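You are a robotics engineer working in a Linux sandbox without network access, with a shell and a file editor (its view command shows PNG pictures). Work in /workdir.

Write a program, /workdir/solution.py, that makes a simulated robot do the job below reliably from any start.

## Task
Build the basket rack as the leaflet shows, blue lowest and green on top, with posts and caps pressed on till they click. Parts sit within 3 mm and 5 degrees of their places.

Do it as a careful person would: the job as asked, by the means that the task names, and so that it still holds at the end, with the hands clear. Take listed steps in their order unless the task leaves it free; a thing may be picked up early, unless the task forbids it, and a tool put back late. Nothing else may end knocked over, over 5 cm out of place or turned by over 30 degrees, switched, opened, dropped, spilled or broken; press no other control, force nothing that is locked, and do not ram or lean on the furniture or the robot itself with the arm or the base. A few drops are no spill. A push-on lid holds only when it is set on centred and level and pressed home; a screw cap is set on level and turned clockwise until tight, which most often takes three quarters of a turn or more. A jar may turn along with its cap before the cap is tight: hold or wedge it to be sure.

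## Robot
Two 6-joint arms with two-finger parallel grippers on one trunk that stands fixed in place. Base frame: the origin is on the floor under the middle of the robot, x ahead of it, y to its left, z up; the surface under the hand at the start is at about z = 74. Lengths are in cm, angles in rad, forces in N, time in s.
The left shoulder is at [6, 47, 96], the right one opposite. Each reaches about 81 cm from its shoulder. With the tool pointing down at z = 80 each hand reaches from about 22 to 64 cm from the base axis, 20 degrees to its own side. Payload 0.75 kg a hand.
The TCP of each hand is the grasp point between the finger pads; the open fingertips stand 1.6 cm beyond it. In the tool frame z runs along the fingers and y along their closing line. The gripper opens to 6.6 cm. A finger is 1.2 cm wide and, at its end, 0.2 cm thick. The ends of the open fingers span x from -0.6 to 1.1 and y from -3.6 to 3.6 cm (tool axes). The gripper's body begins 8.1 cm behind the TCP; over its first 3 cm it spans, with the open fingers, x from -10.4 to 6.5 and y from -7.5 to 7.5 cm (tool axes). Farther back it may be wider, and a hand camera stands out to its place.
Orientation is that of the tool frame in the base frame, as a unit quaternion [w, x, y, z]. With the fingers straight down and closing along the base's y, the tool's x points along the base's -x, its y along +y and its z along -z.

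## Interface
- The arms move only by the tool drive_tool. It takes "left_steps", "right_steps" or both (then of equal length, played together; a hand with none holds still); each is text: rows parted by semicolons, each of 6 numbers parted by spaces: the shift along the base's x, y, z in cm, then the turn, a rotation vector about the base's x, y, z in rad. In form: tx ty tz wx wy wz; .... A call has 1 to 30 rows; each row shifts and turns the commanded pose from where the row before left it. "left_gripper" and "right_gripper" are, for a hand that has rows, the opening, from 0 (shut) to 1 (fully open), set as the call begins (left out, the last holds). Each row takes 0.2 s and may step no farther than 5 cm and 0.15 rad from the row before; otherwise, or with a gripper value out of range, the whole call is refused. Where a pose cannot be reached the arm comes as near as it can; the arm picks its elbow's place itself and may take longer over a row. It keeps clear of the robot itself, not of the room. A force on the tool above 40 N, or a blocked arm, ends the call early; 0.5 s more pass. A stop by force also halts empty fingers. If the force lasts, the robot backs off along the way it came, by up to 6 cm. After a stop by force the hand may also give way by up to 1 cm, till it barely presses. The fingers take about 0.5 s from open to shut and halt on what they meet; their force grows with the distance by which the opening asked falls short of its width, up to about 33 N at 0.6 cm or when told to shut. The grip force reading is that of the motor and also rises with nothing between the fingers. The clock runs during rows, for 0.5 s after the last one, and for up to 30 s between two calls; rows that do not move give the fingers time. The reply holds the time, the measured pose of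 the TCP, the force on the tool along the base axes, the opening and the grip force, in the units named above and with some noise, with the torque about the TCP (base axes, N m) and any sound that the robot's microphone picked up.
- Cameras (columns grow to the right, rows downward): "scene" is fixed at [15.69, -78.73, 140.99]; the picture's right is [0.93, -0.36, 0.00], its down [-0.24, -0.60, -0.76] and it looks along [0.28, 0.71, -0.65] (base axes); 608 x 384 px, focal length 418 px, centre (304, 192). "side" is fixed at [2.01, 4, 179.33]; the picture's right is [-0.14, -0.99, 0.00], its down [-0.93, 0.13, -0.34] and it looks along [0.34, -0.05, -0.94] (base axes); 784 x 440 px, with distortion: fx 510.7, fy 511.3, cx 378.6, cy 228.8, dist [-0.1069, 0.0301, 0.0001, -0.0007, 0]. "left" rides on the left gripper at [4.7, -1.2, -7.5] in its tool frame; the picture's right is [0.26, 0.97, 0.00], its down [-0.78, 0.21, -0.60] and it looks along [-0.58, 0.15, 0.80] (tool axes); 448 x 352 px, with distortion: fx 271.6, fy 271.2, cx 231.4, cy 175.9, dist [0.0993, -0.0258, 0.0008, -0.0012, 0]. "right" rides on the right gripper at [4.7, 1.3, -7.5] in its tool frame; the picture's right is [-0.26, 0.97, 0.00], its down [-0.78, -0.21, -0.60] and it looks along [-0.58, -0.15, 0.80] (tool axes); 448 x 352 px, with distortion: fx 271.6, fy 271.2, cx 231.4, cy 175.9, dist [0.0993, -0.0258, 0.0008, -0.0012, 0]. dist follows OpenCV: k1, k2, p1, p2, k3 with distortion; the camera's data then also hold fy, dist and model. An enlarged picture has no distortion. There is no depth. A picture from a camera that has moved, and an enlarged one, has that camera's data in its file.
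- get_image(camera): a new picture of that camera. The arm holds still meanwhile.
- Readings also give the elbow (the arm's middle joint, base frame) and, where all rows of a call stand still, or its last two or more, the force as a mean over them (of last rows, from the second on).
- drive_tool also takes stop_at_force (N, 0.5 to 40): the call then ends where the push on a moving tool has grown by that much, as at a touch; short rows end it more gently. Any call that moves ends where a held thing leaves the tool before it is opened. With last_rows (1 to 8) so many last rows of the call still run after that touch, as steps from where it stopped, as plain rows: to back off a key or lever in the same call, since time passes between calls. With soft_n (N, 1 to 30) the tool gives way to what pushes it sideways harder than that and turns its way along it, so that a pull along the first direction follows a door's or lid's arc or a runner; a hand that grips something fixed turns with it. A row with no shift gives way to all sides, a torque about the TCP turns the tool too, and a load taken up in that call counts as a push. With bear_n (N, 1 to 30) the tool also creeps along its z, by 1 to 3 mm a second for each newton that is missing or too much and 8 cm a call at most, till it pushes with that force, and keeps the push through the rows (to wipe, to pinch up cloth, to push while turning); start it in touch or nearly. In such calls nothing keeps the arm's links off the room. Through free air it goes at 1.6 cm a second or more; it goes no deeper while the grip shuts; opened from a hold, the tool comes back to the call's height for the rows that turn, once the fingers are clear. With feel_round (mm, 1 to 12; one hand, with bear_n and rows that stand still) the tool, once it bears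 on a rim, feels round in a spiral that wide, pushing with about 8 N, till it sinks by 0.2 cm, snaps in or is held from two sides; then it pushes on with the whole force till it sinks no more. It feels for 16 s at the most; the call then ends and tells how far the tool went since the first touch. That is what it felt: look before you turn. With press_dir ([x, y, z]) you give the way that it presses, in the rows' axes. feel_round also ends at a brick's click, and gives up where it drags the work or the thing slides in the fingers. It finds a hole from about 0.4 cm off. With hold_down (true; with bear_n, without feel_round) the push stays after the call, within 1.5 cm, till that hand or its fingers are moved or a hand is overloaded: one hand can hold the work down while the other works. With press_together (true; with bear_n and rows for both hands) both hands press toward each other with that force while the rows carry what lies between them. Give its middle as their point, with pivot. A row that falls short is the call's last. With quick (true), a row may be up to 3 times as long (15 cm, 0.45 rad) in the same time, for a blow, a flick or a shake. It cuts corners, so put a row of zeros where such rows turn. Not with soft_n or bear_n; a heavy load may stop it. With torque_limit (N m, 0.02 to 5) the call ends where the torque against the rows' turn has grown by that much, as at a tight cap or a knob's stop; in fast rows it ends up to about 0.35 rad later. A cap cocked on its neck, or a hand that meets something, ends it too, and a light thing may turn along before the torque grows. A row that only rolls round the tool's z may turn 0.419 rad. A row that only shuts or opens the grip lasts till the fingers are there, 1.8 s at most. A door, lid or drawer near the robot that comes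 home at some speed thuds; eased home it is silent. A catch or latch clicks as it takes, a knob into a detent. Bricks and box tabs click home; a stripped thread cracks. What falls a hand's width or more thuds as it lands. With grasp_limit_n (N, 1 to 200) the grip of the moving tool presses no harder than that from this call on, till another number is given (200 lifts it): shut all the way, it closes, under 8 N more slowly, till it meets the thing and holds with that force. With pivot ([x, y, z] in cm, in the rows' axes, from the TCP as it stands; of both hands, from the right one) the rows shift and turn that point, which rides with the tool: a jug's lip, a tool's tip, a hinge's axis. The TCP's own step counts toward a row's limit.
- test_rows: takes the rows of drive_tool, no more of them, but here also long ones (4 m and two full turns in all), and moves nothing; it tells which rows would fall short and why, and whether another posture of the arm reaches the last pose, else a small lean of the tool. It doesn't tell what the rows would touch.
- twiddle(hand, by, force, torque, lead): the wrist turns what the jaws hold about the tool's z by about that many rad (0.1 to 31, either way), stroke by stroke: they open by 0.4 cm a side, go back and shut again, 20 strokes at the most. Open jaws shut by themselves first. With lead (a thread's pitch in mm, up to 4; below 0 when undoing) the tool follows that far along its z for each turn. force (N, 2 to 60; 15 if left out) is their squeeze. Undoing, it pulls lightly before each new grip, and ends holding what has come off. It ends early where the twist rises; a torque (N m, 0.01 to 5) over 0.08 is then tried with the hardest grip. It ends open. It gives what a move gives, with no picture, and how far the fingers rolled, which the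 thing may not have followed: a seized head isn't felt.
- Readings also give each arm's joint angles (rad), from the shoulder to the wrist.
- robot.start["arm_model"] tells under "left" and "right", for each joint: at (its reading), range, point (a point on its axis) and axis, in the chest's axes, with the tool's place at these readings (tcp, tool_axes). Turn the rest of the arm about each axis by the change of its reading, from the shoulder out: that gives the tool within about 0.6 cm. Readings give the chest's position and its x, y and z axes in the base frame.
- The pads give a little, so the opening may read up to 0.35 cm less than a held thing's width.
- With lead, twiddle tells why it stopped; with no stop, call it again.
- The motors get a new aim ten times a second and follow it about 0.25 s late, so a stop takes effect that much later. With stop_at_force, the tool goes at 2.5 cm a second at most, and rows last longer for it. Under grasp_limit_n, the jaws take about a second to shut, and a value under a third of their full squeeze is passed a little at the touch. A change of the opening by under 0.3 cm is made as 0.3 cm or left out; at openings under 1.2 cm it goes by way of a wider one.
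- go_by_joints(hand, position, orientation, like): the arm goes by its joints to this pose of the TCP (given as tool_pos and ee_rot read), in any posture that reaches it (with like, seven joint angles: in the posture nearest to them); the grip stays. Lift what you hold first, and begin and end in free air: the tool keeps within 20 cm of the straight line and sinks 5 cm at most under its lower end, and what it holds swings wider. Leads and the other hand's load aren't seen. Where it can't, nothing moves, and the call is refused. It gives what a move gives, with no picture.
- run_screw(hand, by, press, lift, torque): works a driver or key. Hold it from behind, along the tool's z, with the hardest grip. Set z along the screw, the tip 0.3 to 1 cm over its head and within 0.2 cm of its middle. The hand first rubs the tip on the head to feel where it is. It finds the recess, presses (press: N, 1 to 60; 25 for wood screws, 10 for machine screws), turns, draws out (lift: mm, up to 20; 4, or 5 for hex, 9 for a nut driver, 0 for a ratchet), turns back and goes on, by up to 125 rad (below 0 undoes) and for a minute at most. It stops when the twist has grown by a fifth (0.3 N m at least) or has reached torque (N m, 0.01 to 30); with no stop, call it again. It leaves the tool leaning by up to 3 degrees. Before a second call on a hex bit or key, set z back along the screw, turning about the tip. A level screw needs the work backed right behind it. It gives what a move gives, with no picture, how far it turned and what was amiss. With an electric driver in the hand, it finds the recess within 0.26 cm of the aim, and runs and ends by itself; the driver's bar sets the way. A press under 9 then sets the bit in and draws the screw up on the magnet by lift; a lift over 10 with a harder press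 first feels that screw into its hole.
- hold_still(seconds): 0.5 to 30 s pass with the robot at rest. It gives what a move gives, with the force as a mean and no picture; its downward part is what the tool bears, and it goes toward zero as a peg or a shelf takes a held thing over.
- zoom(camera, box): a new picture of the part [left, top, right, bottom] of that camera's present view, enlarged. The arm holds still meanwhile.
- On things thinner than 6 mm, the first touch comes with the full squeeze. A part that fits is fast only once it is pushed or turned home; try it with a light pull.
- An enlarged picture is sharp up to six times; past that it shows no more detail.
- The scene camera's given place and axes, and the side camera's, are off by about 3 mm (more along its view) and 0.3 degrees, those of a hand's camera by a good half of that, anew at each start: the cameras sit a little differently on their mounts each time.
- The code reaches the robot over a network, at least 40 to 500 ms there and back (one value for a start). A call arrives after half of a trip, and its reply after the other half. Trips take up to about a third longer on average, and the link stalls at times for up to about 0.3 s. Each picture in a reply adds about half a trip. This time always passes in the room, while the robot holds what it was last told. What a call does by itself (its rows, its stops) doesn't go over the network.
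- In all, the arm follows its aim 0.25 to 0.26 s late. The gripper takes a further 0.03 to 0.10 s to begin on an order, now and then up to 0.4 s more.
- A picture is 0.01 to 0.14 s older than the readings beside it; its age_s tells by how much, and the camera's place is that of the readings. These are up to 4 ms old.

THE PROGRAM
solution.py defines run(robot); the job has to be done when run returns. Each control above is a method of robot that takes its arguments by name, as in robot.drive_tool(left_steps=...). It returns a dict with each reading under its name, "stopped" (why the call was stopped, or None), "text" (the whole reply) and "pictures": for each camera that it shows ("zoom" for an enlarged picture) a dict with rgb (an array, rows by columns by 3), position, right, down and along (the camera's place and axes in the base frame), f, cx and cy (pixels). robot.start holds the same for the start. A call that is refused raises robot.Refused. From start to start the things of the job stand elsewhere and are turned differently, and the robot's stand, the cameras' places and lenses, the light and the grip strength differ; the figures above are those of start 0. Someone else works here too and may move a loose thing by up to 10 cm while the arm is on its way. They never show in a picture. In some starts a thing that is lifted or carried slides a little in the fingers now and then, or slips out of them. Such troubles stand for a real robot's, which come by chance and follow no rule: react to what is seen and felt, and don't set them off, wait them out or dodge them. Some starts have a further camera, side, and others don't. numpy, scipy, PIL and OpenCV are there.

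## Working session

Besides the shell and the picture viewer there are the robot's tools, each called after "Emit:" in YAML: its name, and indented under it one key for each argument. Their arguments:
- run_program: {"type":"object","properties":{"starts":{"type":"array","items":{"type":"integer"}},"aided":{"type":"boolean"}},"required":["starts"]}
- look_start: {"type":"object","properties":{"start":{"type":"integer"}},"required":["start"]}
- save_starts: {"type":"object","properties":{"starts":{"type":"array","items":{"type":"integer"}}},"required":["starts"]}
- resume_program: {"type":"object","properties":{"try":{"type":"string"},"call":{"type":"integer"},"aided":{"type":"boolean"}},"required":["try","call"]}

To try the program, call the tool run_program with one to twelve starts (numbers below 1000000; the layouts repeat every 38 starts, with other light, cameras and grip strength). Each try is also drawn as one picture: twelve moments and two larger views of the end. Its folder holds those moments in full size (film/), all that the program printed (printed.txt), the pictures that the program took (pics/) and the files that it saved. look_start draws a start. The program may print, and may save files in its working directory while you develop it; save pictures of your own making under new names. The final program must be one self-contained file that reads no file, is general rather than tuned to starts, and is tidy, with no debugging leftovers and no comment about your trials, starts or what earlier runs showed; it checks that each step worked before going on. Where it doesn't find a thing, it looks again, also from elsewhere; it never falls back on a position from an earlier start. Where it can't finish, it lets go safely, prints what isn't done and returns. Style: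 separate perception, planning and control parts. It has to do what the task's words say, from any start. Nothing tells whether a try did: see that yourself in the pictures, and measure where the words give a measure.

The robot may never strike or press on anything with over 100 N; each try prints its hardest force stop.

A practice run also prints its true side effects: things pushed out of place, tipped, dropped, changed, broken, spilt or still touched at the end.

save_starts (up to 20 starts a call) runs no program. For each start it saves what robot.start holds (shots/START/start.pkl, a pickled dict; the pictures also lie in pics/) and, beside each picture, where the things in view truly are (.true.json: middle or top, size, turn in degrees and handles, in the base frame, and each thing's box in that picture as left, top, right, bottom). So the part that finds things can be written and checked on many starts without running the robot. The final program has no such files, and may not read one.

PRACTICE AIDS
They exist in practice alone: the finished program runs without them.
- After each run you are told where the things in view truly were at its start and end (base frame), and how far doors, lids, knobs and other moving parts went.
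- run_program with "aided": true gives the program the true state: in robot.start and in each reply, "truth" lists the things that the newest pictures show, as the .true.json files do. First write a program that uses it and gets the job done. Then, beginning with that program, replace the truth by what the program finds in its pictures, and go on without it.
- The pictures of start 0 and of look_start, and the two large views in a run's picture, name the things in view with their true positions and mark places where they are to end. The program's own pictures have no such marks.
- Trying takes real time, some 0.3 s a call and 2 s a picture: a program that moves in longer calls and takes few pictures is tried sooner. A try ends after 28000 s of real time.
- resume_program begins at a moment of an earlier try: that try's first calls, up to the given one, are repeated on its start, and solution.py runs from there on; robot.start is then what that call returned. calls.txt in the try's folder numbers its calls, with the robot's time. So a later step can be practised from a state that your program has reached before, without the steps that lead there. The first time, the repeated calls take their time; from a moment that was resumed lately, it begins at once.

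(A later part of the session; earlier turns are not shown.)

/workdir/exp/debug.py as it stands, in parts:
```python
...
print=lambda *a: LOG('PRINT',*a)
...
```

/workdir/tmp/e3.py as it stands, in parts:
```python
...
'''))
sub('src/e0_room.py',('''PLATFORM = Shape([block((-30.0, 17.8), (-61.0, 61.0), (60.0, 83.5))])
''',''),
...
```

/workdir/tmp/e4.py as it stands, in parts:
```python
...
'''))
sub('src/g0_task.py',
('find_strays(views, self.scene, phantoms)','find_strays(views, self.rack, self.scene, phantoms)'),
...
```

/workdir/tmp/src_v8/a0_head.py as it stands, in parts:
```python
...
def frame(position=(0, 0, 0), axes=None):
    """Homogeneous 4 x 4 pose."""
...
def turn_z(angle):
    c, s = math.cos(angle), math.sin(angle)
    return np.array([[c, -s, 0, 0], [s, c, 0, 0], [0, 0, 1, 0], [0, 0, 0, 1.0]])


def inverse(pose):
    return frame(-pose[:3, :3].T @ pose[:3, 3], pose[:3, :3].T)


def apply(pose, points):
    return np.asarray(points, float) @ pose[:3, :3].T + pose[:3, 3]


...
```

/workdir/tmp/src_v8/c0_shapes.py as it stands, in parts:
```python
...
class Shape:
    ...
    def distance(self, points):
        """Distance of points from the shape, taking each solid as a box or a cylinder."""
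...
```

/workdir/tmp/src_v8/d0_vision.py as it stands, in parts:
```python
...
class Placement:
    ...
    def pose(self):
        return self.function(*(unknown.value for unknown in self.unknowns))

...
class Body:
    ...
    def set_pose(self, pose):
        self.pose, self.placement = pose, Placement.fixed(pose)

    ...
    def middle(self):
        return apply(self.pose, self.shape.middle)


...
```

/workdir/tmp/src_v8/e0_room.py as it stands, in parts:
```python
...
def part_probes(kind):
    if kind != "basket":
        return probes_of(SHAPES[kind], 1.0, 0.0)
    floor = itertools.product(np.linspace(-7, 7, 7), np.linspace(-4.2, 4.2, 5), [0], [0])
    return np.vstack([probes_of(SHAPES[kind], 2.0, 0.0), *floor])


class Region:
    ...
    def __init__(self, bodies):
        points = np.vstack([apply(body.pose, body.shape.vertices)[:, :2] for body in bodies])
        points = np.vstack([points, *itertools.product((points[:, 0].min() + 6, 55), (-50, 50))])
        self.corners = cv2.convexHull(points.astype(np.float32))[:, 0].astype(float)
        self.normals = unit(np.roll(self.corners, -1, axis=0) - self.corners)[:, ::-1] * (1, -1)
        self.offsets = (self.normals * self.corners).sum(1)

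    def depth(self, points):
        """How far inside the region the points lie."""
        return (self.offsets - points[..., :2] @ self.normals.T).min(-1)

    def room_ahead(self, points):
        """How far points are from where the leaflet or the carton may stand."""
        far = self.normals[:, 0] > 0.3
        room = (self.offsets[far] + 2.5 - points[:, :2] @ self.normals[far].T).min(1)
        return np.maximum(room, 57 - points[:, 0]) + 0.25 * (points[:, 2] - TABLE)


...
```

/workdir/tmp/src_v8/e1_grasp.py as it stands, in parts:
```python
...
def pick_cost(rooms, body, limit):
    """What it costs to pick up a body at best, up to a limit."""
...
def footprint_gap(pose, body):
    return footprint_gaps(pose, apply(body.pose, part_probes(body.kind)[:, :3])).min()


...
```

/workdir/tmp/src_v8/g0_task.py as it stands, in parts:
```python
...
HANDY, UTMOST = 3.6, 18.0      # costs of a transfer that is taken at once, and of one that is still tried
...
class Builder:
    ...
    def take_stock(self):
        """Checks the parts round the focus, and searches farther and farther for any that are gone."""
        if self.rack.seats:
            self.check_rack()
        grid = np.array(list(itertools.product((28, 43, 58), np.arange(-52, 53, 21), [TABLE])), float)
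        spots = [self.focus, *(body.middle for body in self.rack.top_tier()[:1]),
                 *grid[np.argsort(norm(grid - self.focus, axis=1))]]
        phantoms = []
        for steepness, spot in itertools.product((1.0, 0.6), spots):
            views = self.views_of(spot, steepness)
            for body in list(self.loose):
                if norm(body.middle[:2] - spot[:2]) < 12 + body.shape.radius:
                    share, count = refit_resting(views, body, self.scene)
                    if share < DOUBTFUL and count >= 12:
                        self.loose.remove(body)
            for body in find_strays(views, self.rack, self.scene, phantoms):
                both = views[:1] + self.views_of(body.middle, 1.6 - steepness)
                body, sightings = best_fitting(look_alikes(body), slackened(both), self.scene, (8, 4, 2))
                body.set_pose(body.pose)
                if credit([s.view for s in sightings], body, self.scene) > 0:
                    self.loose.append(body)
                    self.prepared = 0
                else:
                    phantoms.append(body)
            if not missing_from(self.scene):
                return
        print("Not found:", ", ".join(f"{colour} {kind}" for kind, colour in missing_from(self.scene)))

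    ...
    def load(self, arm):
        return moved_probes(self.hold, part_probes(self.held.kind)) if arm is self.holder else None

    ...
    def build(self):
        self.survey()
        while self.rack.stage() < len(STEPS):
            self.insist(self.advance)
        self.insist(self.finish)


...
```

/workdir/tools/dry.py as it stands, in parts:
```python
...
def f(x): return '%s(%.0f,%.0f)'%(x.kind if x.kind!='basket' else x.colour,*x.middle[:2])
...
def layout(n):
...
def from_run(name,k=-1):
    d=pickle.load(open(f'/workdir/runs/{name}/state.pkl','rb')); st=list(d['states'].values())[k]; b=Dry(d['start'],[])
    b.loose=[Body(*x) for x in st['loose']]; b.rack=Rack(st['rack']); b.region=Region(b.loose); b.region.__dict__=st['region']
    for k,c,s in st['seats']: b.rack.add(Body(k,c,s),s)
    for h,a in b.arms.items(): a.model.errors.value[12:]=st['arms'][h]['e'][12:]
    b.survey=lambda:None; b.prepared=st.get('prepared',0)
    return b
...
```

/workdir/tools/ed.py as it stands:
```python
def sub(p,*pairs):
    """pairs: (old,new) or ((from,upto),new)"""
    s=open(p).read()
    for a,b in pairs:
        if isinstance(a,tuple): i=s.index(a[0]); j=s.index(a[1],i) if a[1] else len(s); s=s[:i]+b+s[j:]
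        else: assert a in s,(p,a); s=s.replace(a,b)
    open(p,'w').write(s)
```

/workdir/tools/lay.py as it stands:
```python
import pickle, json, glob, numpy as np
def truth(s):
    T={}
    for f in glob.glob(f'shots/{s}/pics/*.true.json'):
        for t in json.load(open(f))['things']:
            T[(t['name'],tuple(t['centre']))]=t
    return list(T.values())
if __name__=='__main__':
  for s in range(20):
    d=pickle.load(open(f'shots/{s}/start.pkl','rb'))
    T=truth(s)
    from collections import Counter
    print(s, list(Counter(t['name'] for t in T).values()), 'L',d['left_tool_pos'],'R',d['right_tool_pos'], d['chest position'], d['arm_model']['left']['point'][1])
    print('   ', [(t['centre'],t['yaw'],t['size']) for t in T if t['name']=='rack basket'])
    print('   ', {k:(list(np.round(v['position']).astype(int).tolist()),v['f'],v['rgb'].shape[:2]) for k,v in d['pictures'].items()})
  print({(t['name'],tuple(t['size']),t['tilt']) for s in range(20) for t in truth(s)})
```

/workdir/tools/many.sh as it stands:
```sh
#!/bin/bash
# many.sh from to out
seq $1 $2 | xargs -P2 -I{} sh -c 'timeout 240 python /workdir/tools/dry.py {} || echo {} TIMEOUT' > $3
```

```bash
cd /workdir && cat > /tmp/t92.py <<'EOF'
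import sys
sys.path.insert(0,'/workdir/tools')
src=open('/workdir/tools/dry.py').read().split("if __name__")[0]
exec(src)
b=from_run('021_start92')
print([f(x) for x in b.loose])
print(b.region.corners.round(0))
for x in b.loose:
    print(f(x), b.region.depth(x.middle), b.region.room_ahead(x.middle[None]))
cap=[x for x in b.loose if x.kind=='cap']
for c in cap: print(f(c), pick_cost(b.room,c,UTMOST))
print(c.pose.round(2))
EOF
python /tmp/t92.py; grep -n "PRINT" runs/021_start92/trace.txt | cut -c1-150; cat src/e1_grasp.py
```

```text
['cup(48,-28)', 'cup(32,25)', 'divider(43,20)', 'cap(42,12)', 'cap(60,54)']
[[ 71. -25.]
 [ 63.  40.]
 [ 63.  41.]
 [ 55.  50.]
 [ 34.  50.]
 [ 28.  36.]
 [ 29. -37.]
 [ 34. -50.]
 [ 41. -52.]
 [ 55. -50.]
 [ 68. -44.]
 [ 69. -44.]
 [ 69. -44.]]
cup(48,-28) 18.728644615844164 [26.011]
cup(32,25) 4.009266488115163 [36.28]
divider(43,20) 15.415986571318545 [25.329]
cap(42,12) 14.157216359335525 [27.116]
cap(60,54) -6.44454550242601 [-2.715]
cap(42,12) 0.5263313455631884
cap(60,54) 18.0
[[-0.    0.46 -0.89 61.06]
 [-0.   -0.89 -0.46 54.66]
 [-1.    0.    0.   75.05]
 [ 0.    0.    0.    1.  ]]
23:[78 138s c14] PRINT Setback: a basket seems to have been moved
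375:[596 821s c43] PRINT INJECT drop green(62.3,-33.6,83.5)
379:[599 825s c43] PRINT Setback: injected
470:[734 1004s c50] PRINT INJECT drop cap(47.8,45.4,82.2)
474:[737 1008s c50] PRINT Setback: injected
494:[755 1031s c51] PRINT Setback: no grasp on the cap is in reach
506:[769 1052s c52] PRINT Setback: no grasp on the cap is in reach
518:[783 1073s c53] PRINT Setback: no grasp on the cap is in reach
530:[797 1093s c53] PRINT Setback: no grasp on the cap is in reach
542:[811 1114s c54] PRINT Setback: no grasp on the cap is in reach


# =============================================================================
# Planning: grasps and places
# =============================================================================

# The pose is the tool's in the part's frame. With a skew, the shutting fingers turn or tip the part by so much.
Grasp = collections.namedtuple("Grasp", "pose width cost skew tips", defaults=[0.0, False])
Transfer = collections.namedtuple("Transfer", "cost side grasp pick place")
FINGER_END = np.array([0.25, 0.0, 1.6])
STANDOFF = 6.0
SITE_MARGIN = 1.5


def grasp_pose(end, closing, along):
    """The tool pose with the middle of the fingers' ends at a point."""
    return frame(end, np.column_stack([np.cross(closing, along), closing, along])) @ frame(-FINGER_END)


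def round_grasps(height, slant, beyond, cost):
    """Across a post or cap, slanted from its axis, the fingers ending so far beyond that axis.

    The grasp with the camera underneath costs more, since it shows less of the seat.
    """
    along = np.array([math.sin(slant), 0, -math.cos(slant)])
    return [Grasp(grasp_pose(height * UP + beyond * along, sign * Y_AXIS, along), 2.1, cost + extra)
            for sign, extra in ((-1, 0), (1, 0.6 + 1.2 * slant))]


def wall_grasps(rim, normal, inward, lean, depth, cost, width=0.3):
    """Across a wall, reaching over a point of its rim and leaning along it."""
    along = rotation(lean * normal) @ inward
    end = rim + depth * inward + 0.6 * depth * (along / math.cos(lean) - inward)
    return [Grasp(grasp_pose(end, sign * normal, along), width, cost + 0.8 * lean ** 2) for sign in (-1, 1)]


@functools.lru_cache(None)
def grasps_of(kind):
    grasps, leans = [], np.radians([0, -15, 15, -30, 30, -42, 42, -54, 54])
    if kind == "post":
        for slant in np.radians([38, 50, 62, 76, 90, 110, 126, 140]):
            for (height, cost), (below, extra) in itertools.product(
                    ((4.6, 0), (5.6, 0.4), (3.4, 0.5), (1.8, 2.0)), ((0.78, 0), (0.42, 2.0))):
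                beyond = (below - 0.5 * abs(math.cos(slant))) / math.sin(slant)
                grasps += round_grasps(height, slant, beyond, cost + extra + 1.2 * abs(slant - 0.87)
                                       + 3 * max(slant - QUARTER, 0))
        grasps += round_grasps(6.0, 0.0, 1.0, 0.8) + round_grasps(5.6, 0.35, 1.0, 0.5)
    elif kind == "cap":
        for slant in np.radians([0, 14, 28, 38, 45, 52, 70, 90]):
            grasps += round_grasps(1.25, slant, 0.62, 0.5 * slant)
    elif kind == "basket":
        rims = [(np.array([s * 9.41, 0, 4.45]), X_AXIS, 0.2) for s in (-1, 1)]
        rims += [(np.array([x, s * 6.41, 4.45]), Y_AXIS, 0) for s in (-1, 1) for x in (-4.4, 4.4)]
        for (rim, normal, cost), lean in itertools.product(rims, leans):
            grasps += wall_grasps(rim, normal, -UP, lean, 3.0 * math.cos(lean), cost)
    elif kind == "divider":
        for (x, cost), lean in itertools.product(((0, 0), (-2.5, 0.8), (2.5, 0.8), (-4.8, 5), (4.8, 5)), leans):
            grasps += wall_grasps(np.array([x, 0, 3.97]), Y_AXIS, -UP, lean, 2.6 * math.cos(lean), cost)
    else:
        rims = [(np.array([0, -2.4, 4.95]), Y_AXIS, 0)]
        rims += [(np.array([s * 2.66, -0.35, 4.95]), X_AXIS, 0.2) for s in (-1, 1)]
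        for (rim, normal, cost), lean in itertools.product(rims, leans[:7]):
            grasps += wall_grasps(rim, normal, -UP, lean, 2.1 * math.cos(lean) ** 2, cost, 0.25)
        for lean in np.radians(np.arange(-60, 91, 15)):
            along = rotation(lean * X_AXIS) @ -UP
            grasps += [Grasp(grasp_pose((0, -0.35, 3.1) + 0.7 * along, sign * X_AXIS, along), 5.55,
                             0.3 + 0.2 * abs(lean)) for sign in (-1, 1)]
    return [grasp for grasp in grasps if fits_part(kind, grasp.pose, grasp.width + 0.7)]


@functools.lru_cache(None)
def far_grasps_of(kind):
    """Grasps for a part that lies across the arm's way at the end of its reach.

    They are skewed, or take a post by its peg, under which the fingers have room to lean.
    """
    grasps = [grasp._replace(skew=skew, cost=grasp.cost + 3 + 4 * abs(skew))
              for grasp in grasps_of(kind) if kind != "cap" and 0.4 < abs(grasp.pose[2, 2]) < 0.8
              for skew in (-0.3, 0.3, -0.55, 0.55, -0.8, 0.8)]
    if kind == "divider":
        grasps += [grasp._replace(skew=skew, tips=True) for skew in (-0.7, -0.45, 0.45, 0.7)
                   for grasp in wall_grasps(3.97 * UP, Y_AXIS, -UP, 0, 1.8, 6 + 2 * abs(skew))]
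    if kind == "post":
        grasps += [Grasp(turn_z(sign * lean) @ grasp.pose, 1.2, 6 + 6 * lean) for sign in (-1, 1)
                   for lean, beyond in ((0.2, 0.4), (0.3, 0.32), (0.37, 0.26))
                   for grasp in round_grasps(7.92, QUARTER, beyond, 0)]
    return grasps


def fits_part(kind, tool, opening):
    """Whether the open hand, placed in a part's frame, stays clear of that part."""
    probes = moved_probes(tool, hand_probes(round(opening, 1)))
    return (SHAPES[kind].distance(probes[:, :3]) - probes[:, 3]).min() > 0.05


def equivalents(kind, pose):
    """The poses in which a part looks the same as in this one."""
    if kind in ("post", "cap"):
        down = -pose[2, :3]
        if abs(down[2]) < 0.7:
            return [pose @ turn_z(heading(down) + spin) for spin in (0, -0.16, 0.16, -0.33, 0.33)]
        return [pose @ turn_z(spin) for spin in np.arange(24) * math.pi / 12]
    return [pose] if kind == "cup" else [pose, pose @ turn_z(math.pi)]


def discomfort(q):
    """How poorly a posture suits fine work: a straight wrist or elbow, or joints near their ends."""
    excess = np.array([0.6 - q[4], q[4] - 1.8, 1.2 - q[2], abs(q[3]) - 2.0, abs(q[5]) - 2.4])
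    return np.maximum(excess, 0) @ (3, 2, 2, 2, 3) + 0.12 * abs(q[3]) + 0.08 * abs(q[5])


class Stance:
    """The hand at a part in one pose, with the opening and the way by which it comes and goes."""

    def __init__(self, room, subject, kind, part_pose, grasp):
        self.room, self.subject, self.kind, self.grasp = room, subject, kind, grasp
        self.part_pose, self.tool = part_pose, part_pose @ grasp.pose
        if grasp.skew:
            pivot, axis = frame(apply(self.tool, FINGER_END - UP)), self.tool[:3, 0] if grasp.tips else UP
            self.tool = pivot @ frame(axes=rotation(grasp.skew * axis)) @ inverse(pivot) @ self.tool
        self.q = room.posture(self.tool) if self.tool[2, 2] < 0.1 else None
        self.cost = np.inf if self.q is None else discomfort(self.q)
        self.examined = False
        self.opening = self.way = self.lift = None

    def examine(self):
        """Adds what the surroundings cost."""
        if not self.examined:
            self.examined = True
            self.cost += self.choose_opening()
            if self.cost < np.inf:
                self.cost += self.choose_ways() + self.platform_cost()

    def platform_cost(self):
        """The robot takes no aim inside its own platform, and a press needs one well below the hand."""
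        hand = apply(self.tool, hand_probes(FULL_OPENING)[:, :3])
        cost = 0.5 * max(4 - PLATFORM.distance(hand).min(), 0)
        if self.kind == "post" and self.part_pose[2, 3] > TABLE + 3:
            cost += 3 * max(-PLATFORM.distance(hand - 4 * UP).min(), 0)
        return cost

    def choose_opening(self):
        best = np.inf
        for spare, cost in ((0.7, 1.2), (1.2, 0.35), (1.8, 0)):
            opening = min(self.grasp.width + spare + 5 * abs(self.grasp.skew), FULL_OPENING)
            probes = moved_probes(self.tool, hand_probes(round(opening, 1)))
            if (probes[:, 2] - probes[:, 3]).min() < TABLE:
                break
            room = self.room.clearance(self.q, opening, enough=0.7, floor=0)
            if room < 0:
                break
            cost += 2 * (0.7 - room)
            if cost < best and fits_part(self.kind, inverse(self.part_pose) @ self.tool, opening):
                best, self.opening = cost, opening
        return best

    def is_free(self, offset, opening, load=None):
        path = self.room.straight(self.tool, shifted(self.tool, offset), 2.0)
        return path is not None and all(
            self.room.clearance(q, opening, enough=0.7, floor=0) > min(0.2 * k, 0.5)
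            and (load is None or self.room.gap(moved_probes(self.room.model.true_tool(q), load), 0) > -0.1)
            for k, q in enumerate(path[1:]))

    def choose_ways(self):
        closing, back = self.tool[:3, 1], -self.tool[:3, 2]
        up = unit(UP - closing * closing[2])
        inward = unit((self.room.model.shoulder - self.tool[:3, 3]) * (1, 1, 0))
        load = moved_probes(inverse(self.grasp.pose), part_probes(self.kind))
        ways = (STANDOFF * way for way in (unit(up + back), back, up))
        self.way = next((way for way in ways if self.is_free(way, self.opening)), None)
        if self.way is None:
            return np.inf
        lifts = (7 * UP, 6 * UP + 2 * inward)
        self.lift = next((lift for lift in lifts if self.is_free(lift, self.grasp.width, load)), None)
        return np.inf if self.lift is None else float(self.lift is not lifts[0])


def cheapest(stances, limit):
    """The stance that costs least, if less than the limit; examines no more than needed."""
    while stances:
        stance = min(stances, key=lambda item: item.cost)
        if stance.cost >= limit:
            break
        if stance.examined:
            return stance
        stance.examine()
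    return None


def plan_transfer(rooms, bodies, goals, limit, grasps=None):
    """The best way to take one of some like bodies to one of some poses, or None.

    rooms(side, body) gives an arm's room without that body.
    """
    kind, options, best = bodies[0].kind, [], None
    for side in SIDES:
        sources = [(room, body, pose) for body in bodies for room in [rooms(side, body)]
                   for pose in equivalents(kind, body.pose)]
        room = rooms(side, bodies[0] if len(bodies) == 1 else None)
        targets = [(room, k, pose) for k, goal in enumerate(goals) for pose in equivalents(kind, goal)]
        for grasp in grasps or grasps_of(kind):
            if grasp.cost >= limit:
                continue
            picks = [Stance(room, body, kind, pose, grasp) for room, body, pose in sources]
            options.append((grasp.cost + min(pick.cost for pick in picks), side, grasp, picks, targets))
    for bound, side, grasp, picks, targets in sorted(options, key=lambda option: option[0]):
        if bound >= limit:
            break
        pick = cheapest(picks, limit - grasp.cost)
        place = pick and cheapest([Stance(room, k, kind, pose, grasp._replace(skew=0))
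                                   for room, k, pose in targets], limit - grasp.cost - pick.cost)
        if place:
            limit = grasp.cost + pick.cost + place.cost
            best = Transfer(limit, side, grasp, pick, place)
    return best


def pick_cost(rooms, body, limit):
    """What it costs to pick up a body at best, up to a limit."""
    places = [(room, pose) for side in SIDES for room in [rooms(side, body)]
              for pose in equivalents(body.kind, body.pose)]
    for grasp in sorted(grasps_of(body.kind) + far_grasps_of(body.kind), key=lambda grasp: grasp.cost):
        if grasp.cost < limit:
            stances = [Stance(room, body, body.kind, pose, grasp) for room, pose in places]
            stance = cheapest(stances, limit - grasp.cost)
            limit = grasp.cost + stance.cost if stance else limit
    return limit


def footprint_gaps(pose, points):
    """How far points are from the footprint of a basket at a pose, seen from above."""
    return norm(np.maximum(np.abs(apply(inverse(pose), points)[..., :2]) - (10.5, 7.5), 0), axis=-1)


def footprint_gap(pose, body):
    return footprint_gaps(pose, apply(body.pose, part_probes(body.kind)[:, :3])).min()


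def choose_site(region, bodies, stuck=()):
    """A pose for the blue basket where both arms can build on it, with little to clear away.

    Bodies that are stuck can't be cleared away.
    """
    bodies = [body for body in bodies if body.colour != "blue"]
    effort = np.array([12.0 if body.kind == "basket" or body in stuck else 1.0 for body in bodies])
    margins = np.array([5.0 if body in stuck else SITE_MARGIN for body in bodies])

    def cost(site):
        x, y, turn = site
        pose = frame((x, y, TABLE)) @ turn_z(QUARTER + turn)
        gaps = np.array([footprint_gap(pose, body) for body in bodies])
        overhang = region.corners[:, 0].min() - apply(pose, SHAPES["basket"].corners)[:, 0].min()
        return (effort @ (gaps < margins) + 0.25 * (gaps < 5).sum() + 3 * max(overhang, 0)
                + ((x - 36) / 4) ** 2 + (y / 3.5) ** 2 + (turn / 0.35) ** 2)
    x, y, turn = min(itertools.product(np.arange(30, 44, 1.5), np.arange(-6, 6.1, 1.5),
                                       np.linspace(-0.36, 0.36, 5)), key=cost)
    return frame((x, y, TABLE)) @ turn_z(QUARTER + turn)


def free_spots(region, site, body, others, shoulders):
    """For the handiest places on the table, some way apart, the poses in which a body fits there."""
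    cell = 0.5
    taken = np.ones((np.ptp(WORK_AREA, axis=0) / cell).astype(int), np.uint8)
    for other in others:
        corners = (apply(other.pose, other.shape.vertices)[:, :2] - WORK_AREA[0]) / cell
        cv2.fillConvexPoly(taken, cv2.convexHull(np.round(corners[:, ::-1]).astype(np.int32)), 0)
    distances = cell * cv2.distanceTransform(taken, cv2.DIST_L2, 5)
    spots = np.array(list(itertools.product(np.arange(24, 58, 1.5), np.arange(-58, 54, 1.5), [TABLE])))
    reach = np.min([norm(spots[:, :2] - shoulder[:2], axis=1) for shoulder in shoulders], 0)
    remote = (0.06 * np.abs(reach - 42) + 0.02 * norm(spots - body.middle, axis=1)
              + 0.15 * np.maximum(32 - spots[:, 0], 0))
    rest, period = RESTS[body.kind][0]
    turns = [turn_z(yaw) @ rest for yaw in np.linspace(0, period, max(1, round(period / 0.52)), False)]
    costs = []
    for turn in turns:
        outline = np.unique(np.round(apply(turn, part_probes(body.kind)[:, :3]) * (1, 1, 0)), axis=0)
        points = spots[:, None] + outline
        cells = np.clip(np.round((points[..., :2] - WORK_AREA[0]) / cell).astype(int),
                        0, np.array(taken.shape) - 1)
        room = distances[cells[..., 0], cells[..., 1]].min(1)
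        aloof = footprint_gaps(site, points).min(1)
        fits = (room > 1.4) & (aloof > 3) & (region.depth(points).min(1) > 0)
        costs.append(np.where(fits, remote + 0.5 * np.maximum(4 - room, 0) + 0.2 * np.maximum(11 - aloof, 0),
                              np.inf))
    costs = np.array(costs)
    while costs.min() < np.inf:
        k = costs.min(0).argmin()
        yield [frame(spots[k]) @ turn for turn, cost in zip(turns, costs[:, k]) if cost < costs.min() + 1]
        costs[:, norm(spots - spots[k], axis=1) < 7] = np.inf


def vantage(room, start, target, distance, steepness):
    """A route to a posture from which the hand's camera sees a point about so steeply, or None."""
    to_tool = frame(axes=rotation((-0.25, 0, 0))) @ inverse(room.model.mount)
    options = []
    for azimuth, elevation in itertools.product(np.arange(12) * math.pi / 6, (0.35, 0.7, 1.05, 1.35)):
        sight = frame(target) @ turn_z(azimuth) @ turn_y(QUARTER + elevation) @ frame((0, 0, -distance))
        postures = [room.posture(sight @ turn_z(roll) @ to_tool) for roll in np.arange(8) * math.pi / 4]
        postures = [q for q in postures if q is not None]
        if postures:
            line = np.column_stack([np.linspace(sight[:3, 3], target, 12)[:8], np.zeros(8)])
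            value = 0.5 * room.gap(line, 5.0) - 2 * abs(math.sin(elevation) - steepness)
            options += [(0.35 * norm(q - start) + 0.3 * discomfort(q) - value, q) for q in postures]
    free = (q for _, q in sorted(options, key=lambda option: option[0])
            if room.clearance(q, FULL_OPENING, enough=4.0) > 3.5)
    routes = (room.route(start, q, FULL_OPENING, thorough=False) for q in itertools.islice(free, 4))
    return next(filter(None, routes), None)
```

```bash
cd /workdir && cat > /tmp/e.py <<'EOF'
exec(open('/workdir/tools/ed.py').read())
sub('src/e0_room.py',
('''        points = np.vstack([apply(body.pose, body.shape.vertices)[:, :2] for body in bodies])
        points = np.vstack([points, *itertools.product((points[:, 0].min() + 6, 55), (-50, 50))])
        self.corners = cv2''','''        nearest = min(apply(body.pose, body.shape.vertices)[:, 0].min() for body in bodies)
        self.corners = np.array(list(itertools.product((nearest + 6, 55), (-50, 50))))
        self.include(*bodies)

    def include(self, *bodies):
        points = np.vstack([self.corners, *(apply(body.pose, body.shape.vertices)[:, :2] for body in bodies)])
        self.corners = cv2'''))
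sub('src/g0_task.py',
('''                    self.loose.append(body)
                    self.prepared = 0
''','''                    self.loose.append(body)
                    self.region.include(body)
                    self.prepared = 0
'''))
EOF
python /tmp/e.py; cat >> /tmp/t92.py <<'EOF'
b.region.include(c)
print(b.region.corners.round(0))
print(f(c), pick_cost(b.room,c,UTMOST))
b.build(); print(b.log)
EOF
python /tmp/t92.py | tail -18; cat tools/drymove.py
```

```text
 [-1.    0.    0.   75.05]
 [ 0.    0.    0.    1.  ]]
[[ 71. -25.]
 [ 63.  40.]
 [ 62.  54.]
 [ 61.  55.]
 [ 61.  56.]
 [ 34.  50.]
 [ 28.  36.]
 [ 29. -37.]
 [ 34. -50.]
 [ 41. -52.]
 [ 55. -50.]
 [ 68. -44.]
 [ 69. -44.]
 [ 69. -44.]]
cap(60,54) 1.5484664608904608
[]
# dry runs in which the rack is moved by up to 10 cm at an early step
import sys; A=sys.argv[1:]; __name__='x'
exec(open('/workdir/tools/dry.py').read())
class Moved(Dry):
    def mount(s):
        if len(s.rack.seats)==s.when and not s.did:
            s.did=True
            for k in range(500):
                a=s.rng.uniform(0,6.28); P=shifted(s.rack.pose,s.rng.uniform(5 if k<400 else 0,10)*np.array([np.cos(a),np.sin(a),0]))@turn_z(s.rng.uniform(-.3,.3))
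                if min(footprint_gap(P,b) for b in s.loose)>0.8 and apply(P,SHAPES['basket'].corners)[:,0].min()>19: break
            s.rack.move(P); s.log.append('MOVED@%d(%.0f,%.0f)'%(s.when,*P[:2,3]))
        super().mount()
for n in map(int,A):
    d=Moved(pickle.load(open(f'/workdir/shots/{n%100}/start.pkl','rb')),layout(n)); d.rng=np.random.default_rng(n); d.when=d.rng.choice([1,1,1,3,5,8,12]); d.did=False; t0=time.time()
    try: d.build(); r='ok'
    except Exception as e: r='FAIL %r'%e+(traceback.format_exc() if not isinstance(e,Setback) else '')
    print(n,r,'%.0fs'%(time.time()-t0),'; '.join(x for x in d.log if 'MOVED' in x or 'NO' in x or '+' in x or 'site' in x)[:260],flush=True)
```

```bash
cd /workdir && cat > tools/drypart.py <<'EOF'
# dry runs in which a loose part is moved by up to 10 cm as the arm goes for it
import sys; A=sys.argv[1:]; __name__='x'
exec(open('/workdir/tools/dry.py').read())
class Again(Exception): pass
class Moved(Dry):
    def insist(s,step):
        try: return step()
        except Again: s.prepared=0; return step()
    def pick(s,t):
        s.k+=1
        if s.k==s.when:
            b=t.pick.subject; old=f(b); P0=b.pose
            for k in range(500):
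                a=s.rng.uniform(0,6.28); d=s.rng.uniform(5 if k<400 else 0,10)*np.array([np.cos(a),np.sin(a),0])
                c=frame(P0[:3,3]); b.set_pose(frame(d)@c@turn_z(s.rng.uniform(-.4,.4))@inverse(c)@P0)
                Q=apply(b.pose,part_probes(b.kind)[:,:3])
                if np.hypot(b.middle[0]-6,abs(b.middle[1])-47)<73 and Q[:,0].min()>19 and min(footprint_gap(o.pose,b) if o.kind=='basket' else min(o.shape.distance(apply(inverse(o.pose),Q)).min(), footprint_gap(b.pose,o) if b.kind=='basket' else 9) for o in s.scene if o is not b)>1: break
            else: b.set_pose(P0)
            s.region.include(b); s.log.append('MOVED %s>%s'%(old,f(b))); raise Again()
        super().pick(t)
for n in map(int,A):
    d=Moved(pickle.load(open(f'/workdir/shots/{n%100}/start.pkl','rb')),layout(n)); d.rng=np.random.default_rng(n); d.when=d.rng.choice([1,1,1,2,3,5]); d.k=0; t0=time.time()
    try: d.build(); r='ok'
    except Exception as e: r='FAIL %r'%e+(traceback.format_exc() if not isinstance(e,Setback) else '')
    print(n,r,'%.0fs'%(time.time()-t0),'; '.join(x for x in d.log if 'MOVED' in x or 'NO' in x or 'site' in x)[:200],flush=True)
EOF
(tools/many.sh 0 19 tmp/dry_v9.txt; cut -c1-40 tmp/dry_v9.txt | sort -n | tr '\n' ';')
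```

```text
0 ok 13s cpu, 296s travel site(36,3); 0A;1 ok 22s cpu, 292s travel site(38,0); 0A;2 ok 12s cpu, 277s travel site(34,-6); 0;3 ok 13s cpu, 315s travel site(36,2); 0A;4 ok 13s cpu, 309s travel site(34,2); 0A;5 ok 14s cpu, 289s travel site(34,0); 0A;6 ok 13s cpu, 308s travel site(36,-2); 0;7 ok 17s cpu, 281s travel site(36,0); 0A;8 ok 14s cpu, 283s travel site(38,2); 0A;9 ok 30s cpu, 307s travel site(38,2); po;10 ok 25s cpu, 299s travel site(36,-2); ;11 ok 13s cpu, 297s travel site(36,-3); ;12 ok 13s cpu, 302s travel site(36,0); 0;13 ok 17s cpu, 301s travel site(38,0); 0;14 ok 19s cpu, 303s travel site(38,0); 0;15 ok 12s cpu, 268s travel site(36,0); 0;16 ok 20s cpu, 248s travel site(36,3); 0;17 ok 23s cpu, 311s travel site(40,0); 0;18 ok 16s cpu, 277s travel site(36,-2); ;19 ok 15s cpu, 267s travel site(38,0); 0;
```

```bash
cd /workdir && seq 100 119 | xargs -P2 -I{} sh -c 'timeout 200 python tools/drypart.py {} || echo {} TIMEOUT' | sort -n
```

```text
100 ok 15s site(36,3); MOVED cap(40,-3)>cap(35,-6)
101 ok 24s site(34,0); MOVED divider(31,11)>divider(34,3)
102 ok 16s site(32,3); MOVED divider(31,-13)>divider(23,-17)
103 ok 17s site(36,2); MOVED post(33,11)>post(37,7)
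104 ok 14s site(36,0); MOVED post(31,3)>post(28,-1)
105 ok 16s site(39,0); MOVED divider(33,7)>divider(28,11)
106 ok 23s site(38,-3); MOVED post(39,-14)>post(44,-12)
107 ok 22s site(36,0); MOVED post(35,13)>post(28,14)
108 ok 11s site(36,-2); MOVED divider(38,6)>divider(38,-2)
109 ok 34s site(38,2); MOVED post(23,-8)>post(28,-16)
110 ok 30s site(36,-2); MOVED cup(34,-3)>cup(26,-4)
111 ok 14s site(36,-3); MOVED cup(30,-3)>cup(33,4)
112 ok 15s site(36,0); MOVED divider(31,2)>divider(36,-5)
113 ok 31s site(39,2); MOVED post(35,11)>post(25,14)
114 ok 22s site(33,2); MOVED post(38,-5)>post(41,-1)
115 ok 16s site(36,0); MOVED post(36,-1)>post(30,-7)
116 ok 31s site(34,0); MOVED divider(30,-1)>divider(22,-2)
117 ok 37s site(38,2); MOVED divider(27,9)>divider(31,4)
118 ok 19s site(38,2); MOVED cup(29,8)>cup(35,5)
119 ok 13s site(38,-2); MOVED post(34,-6)>post(34,-15)
```

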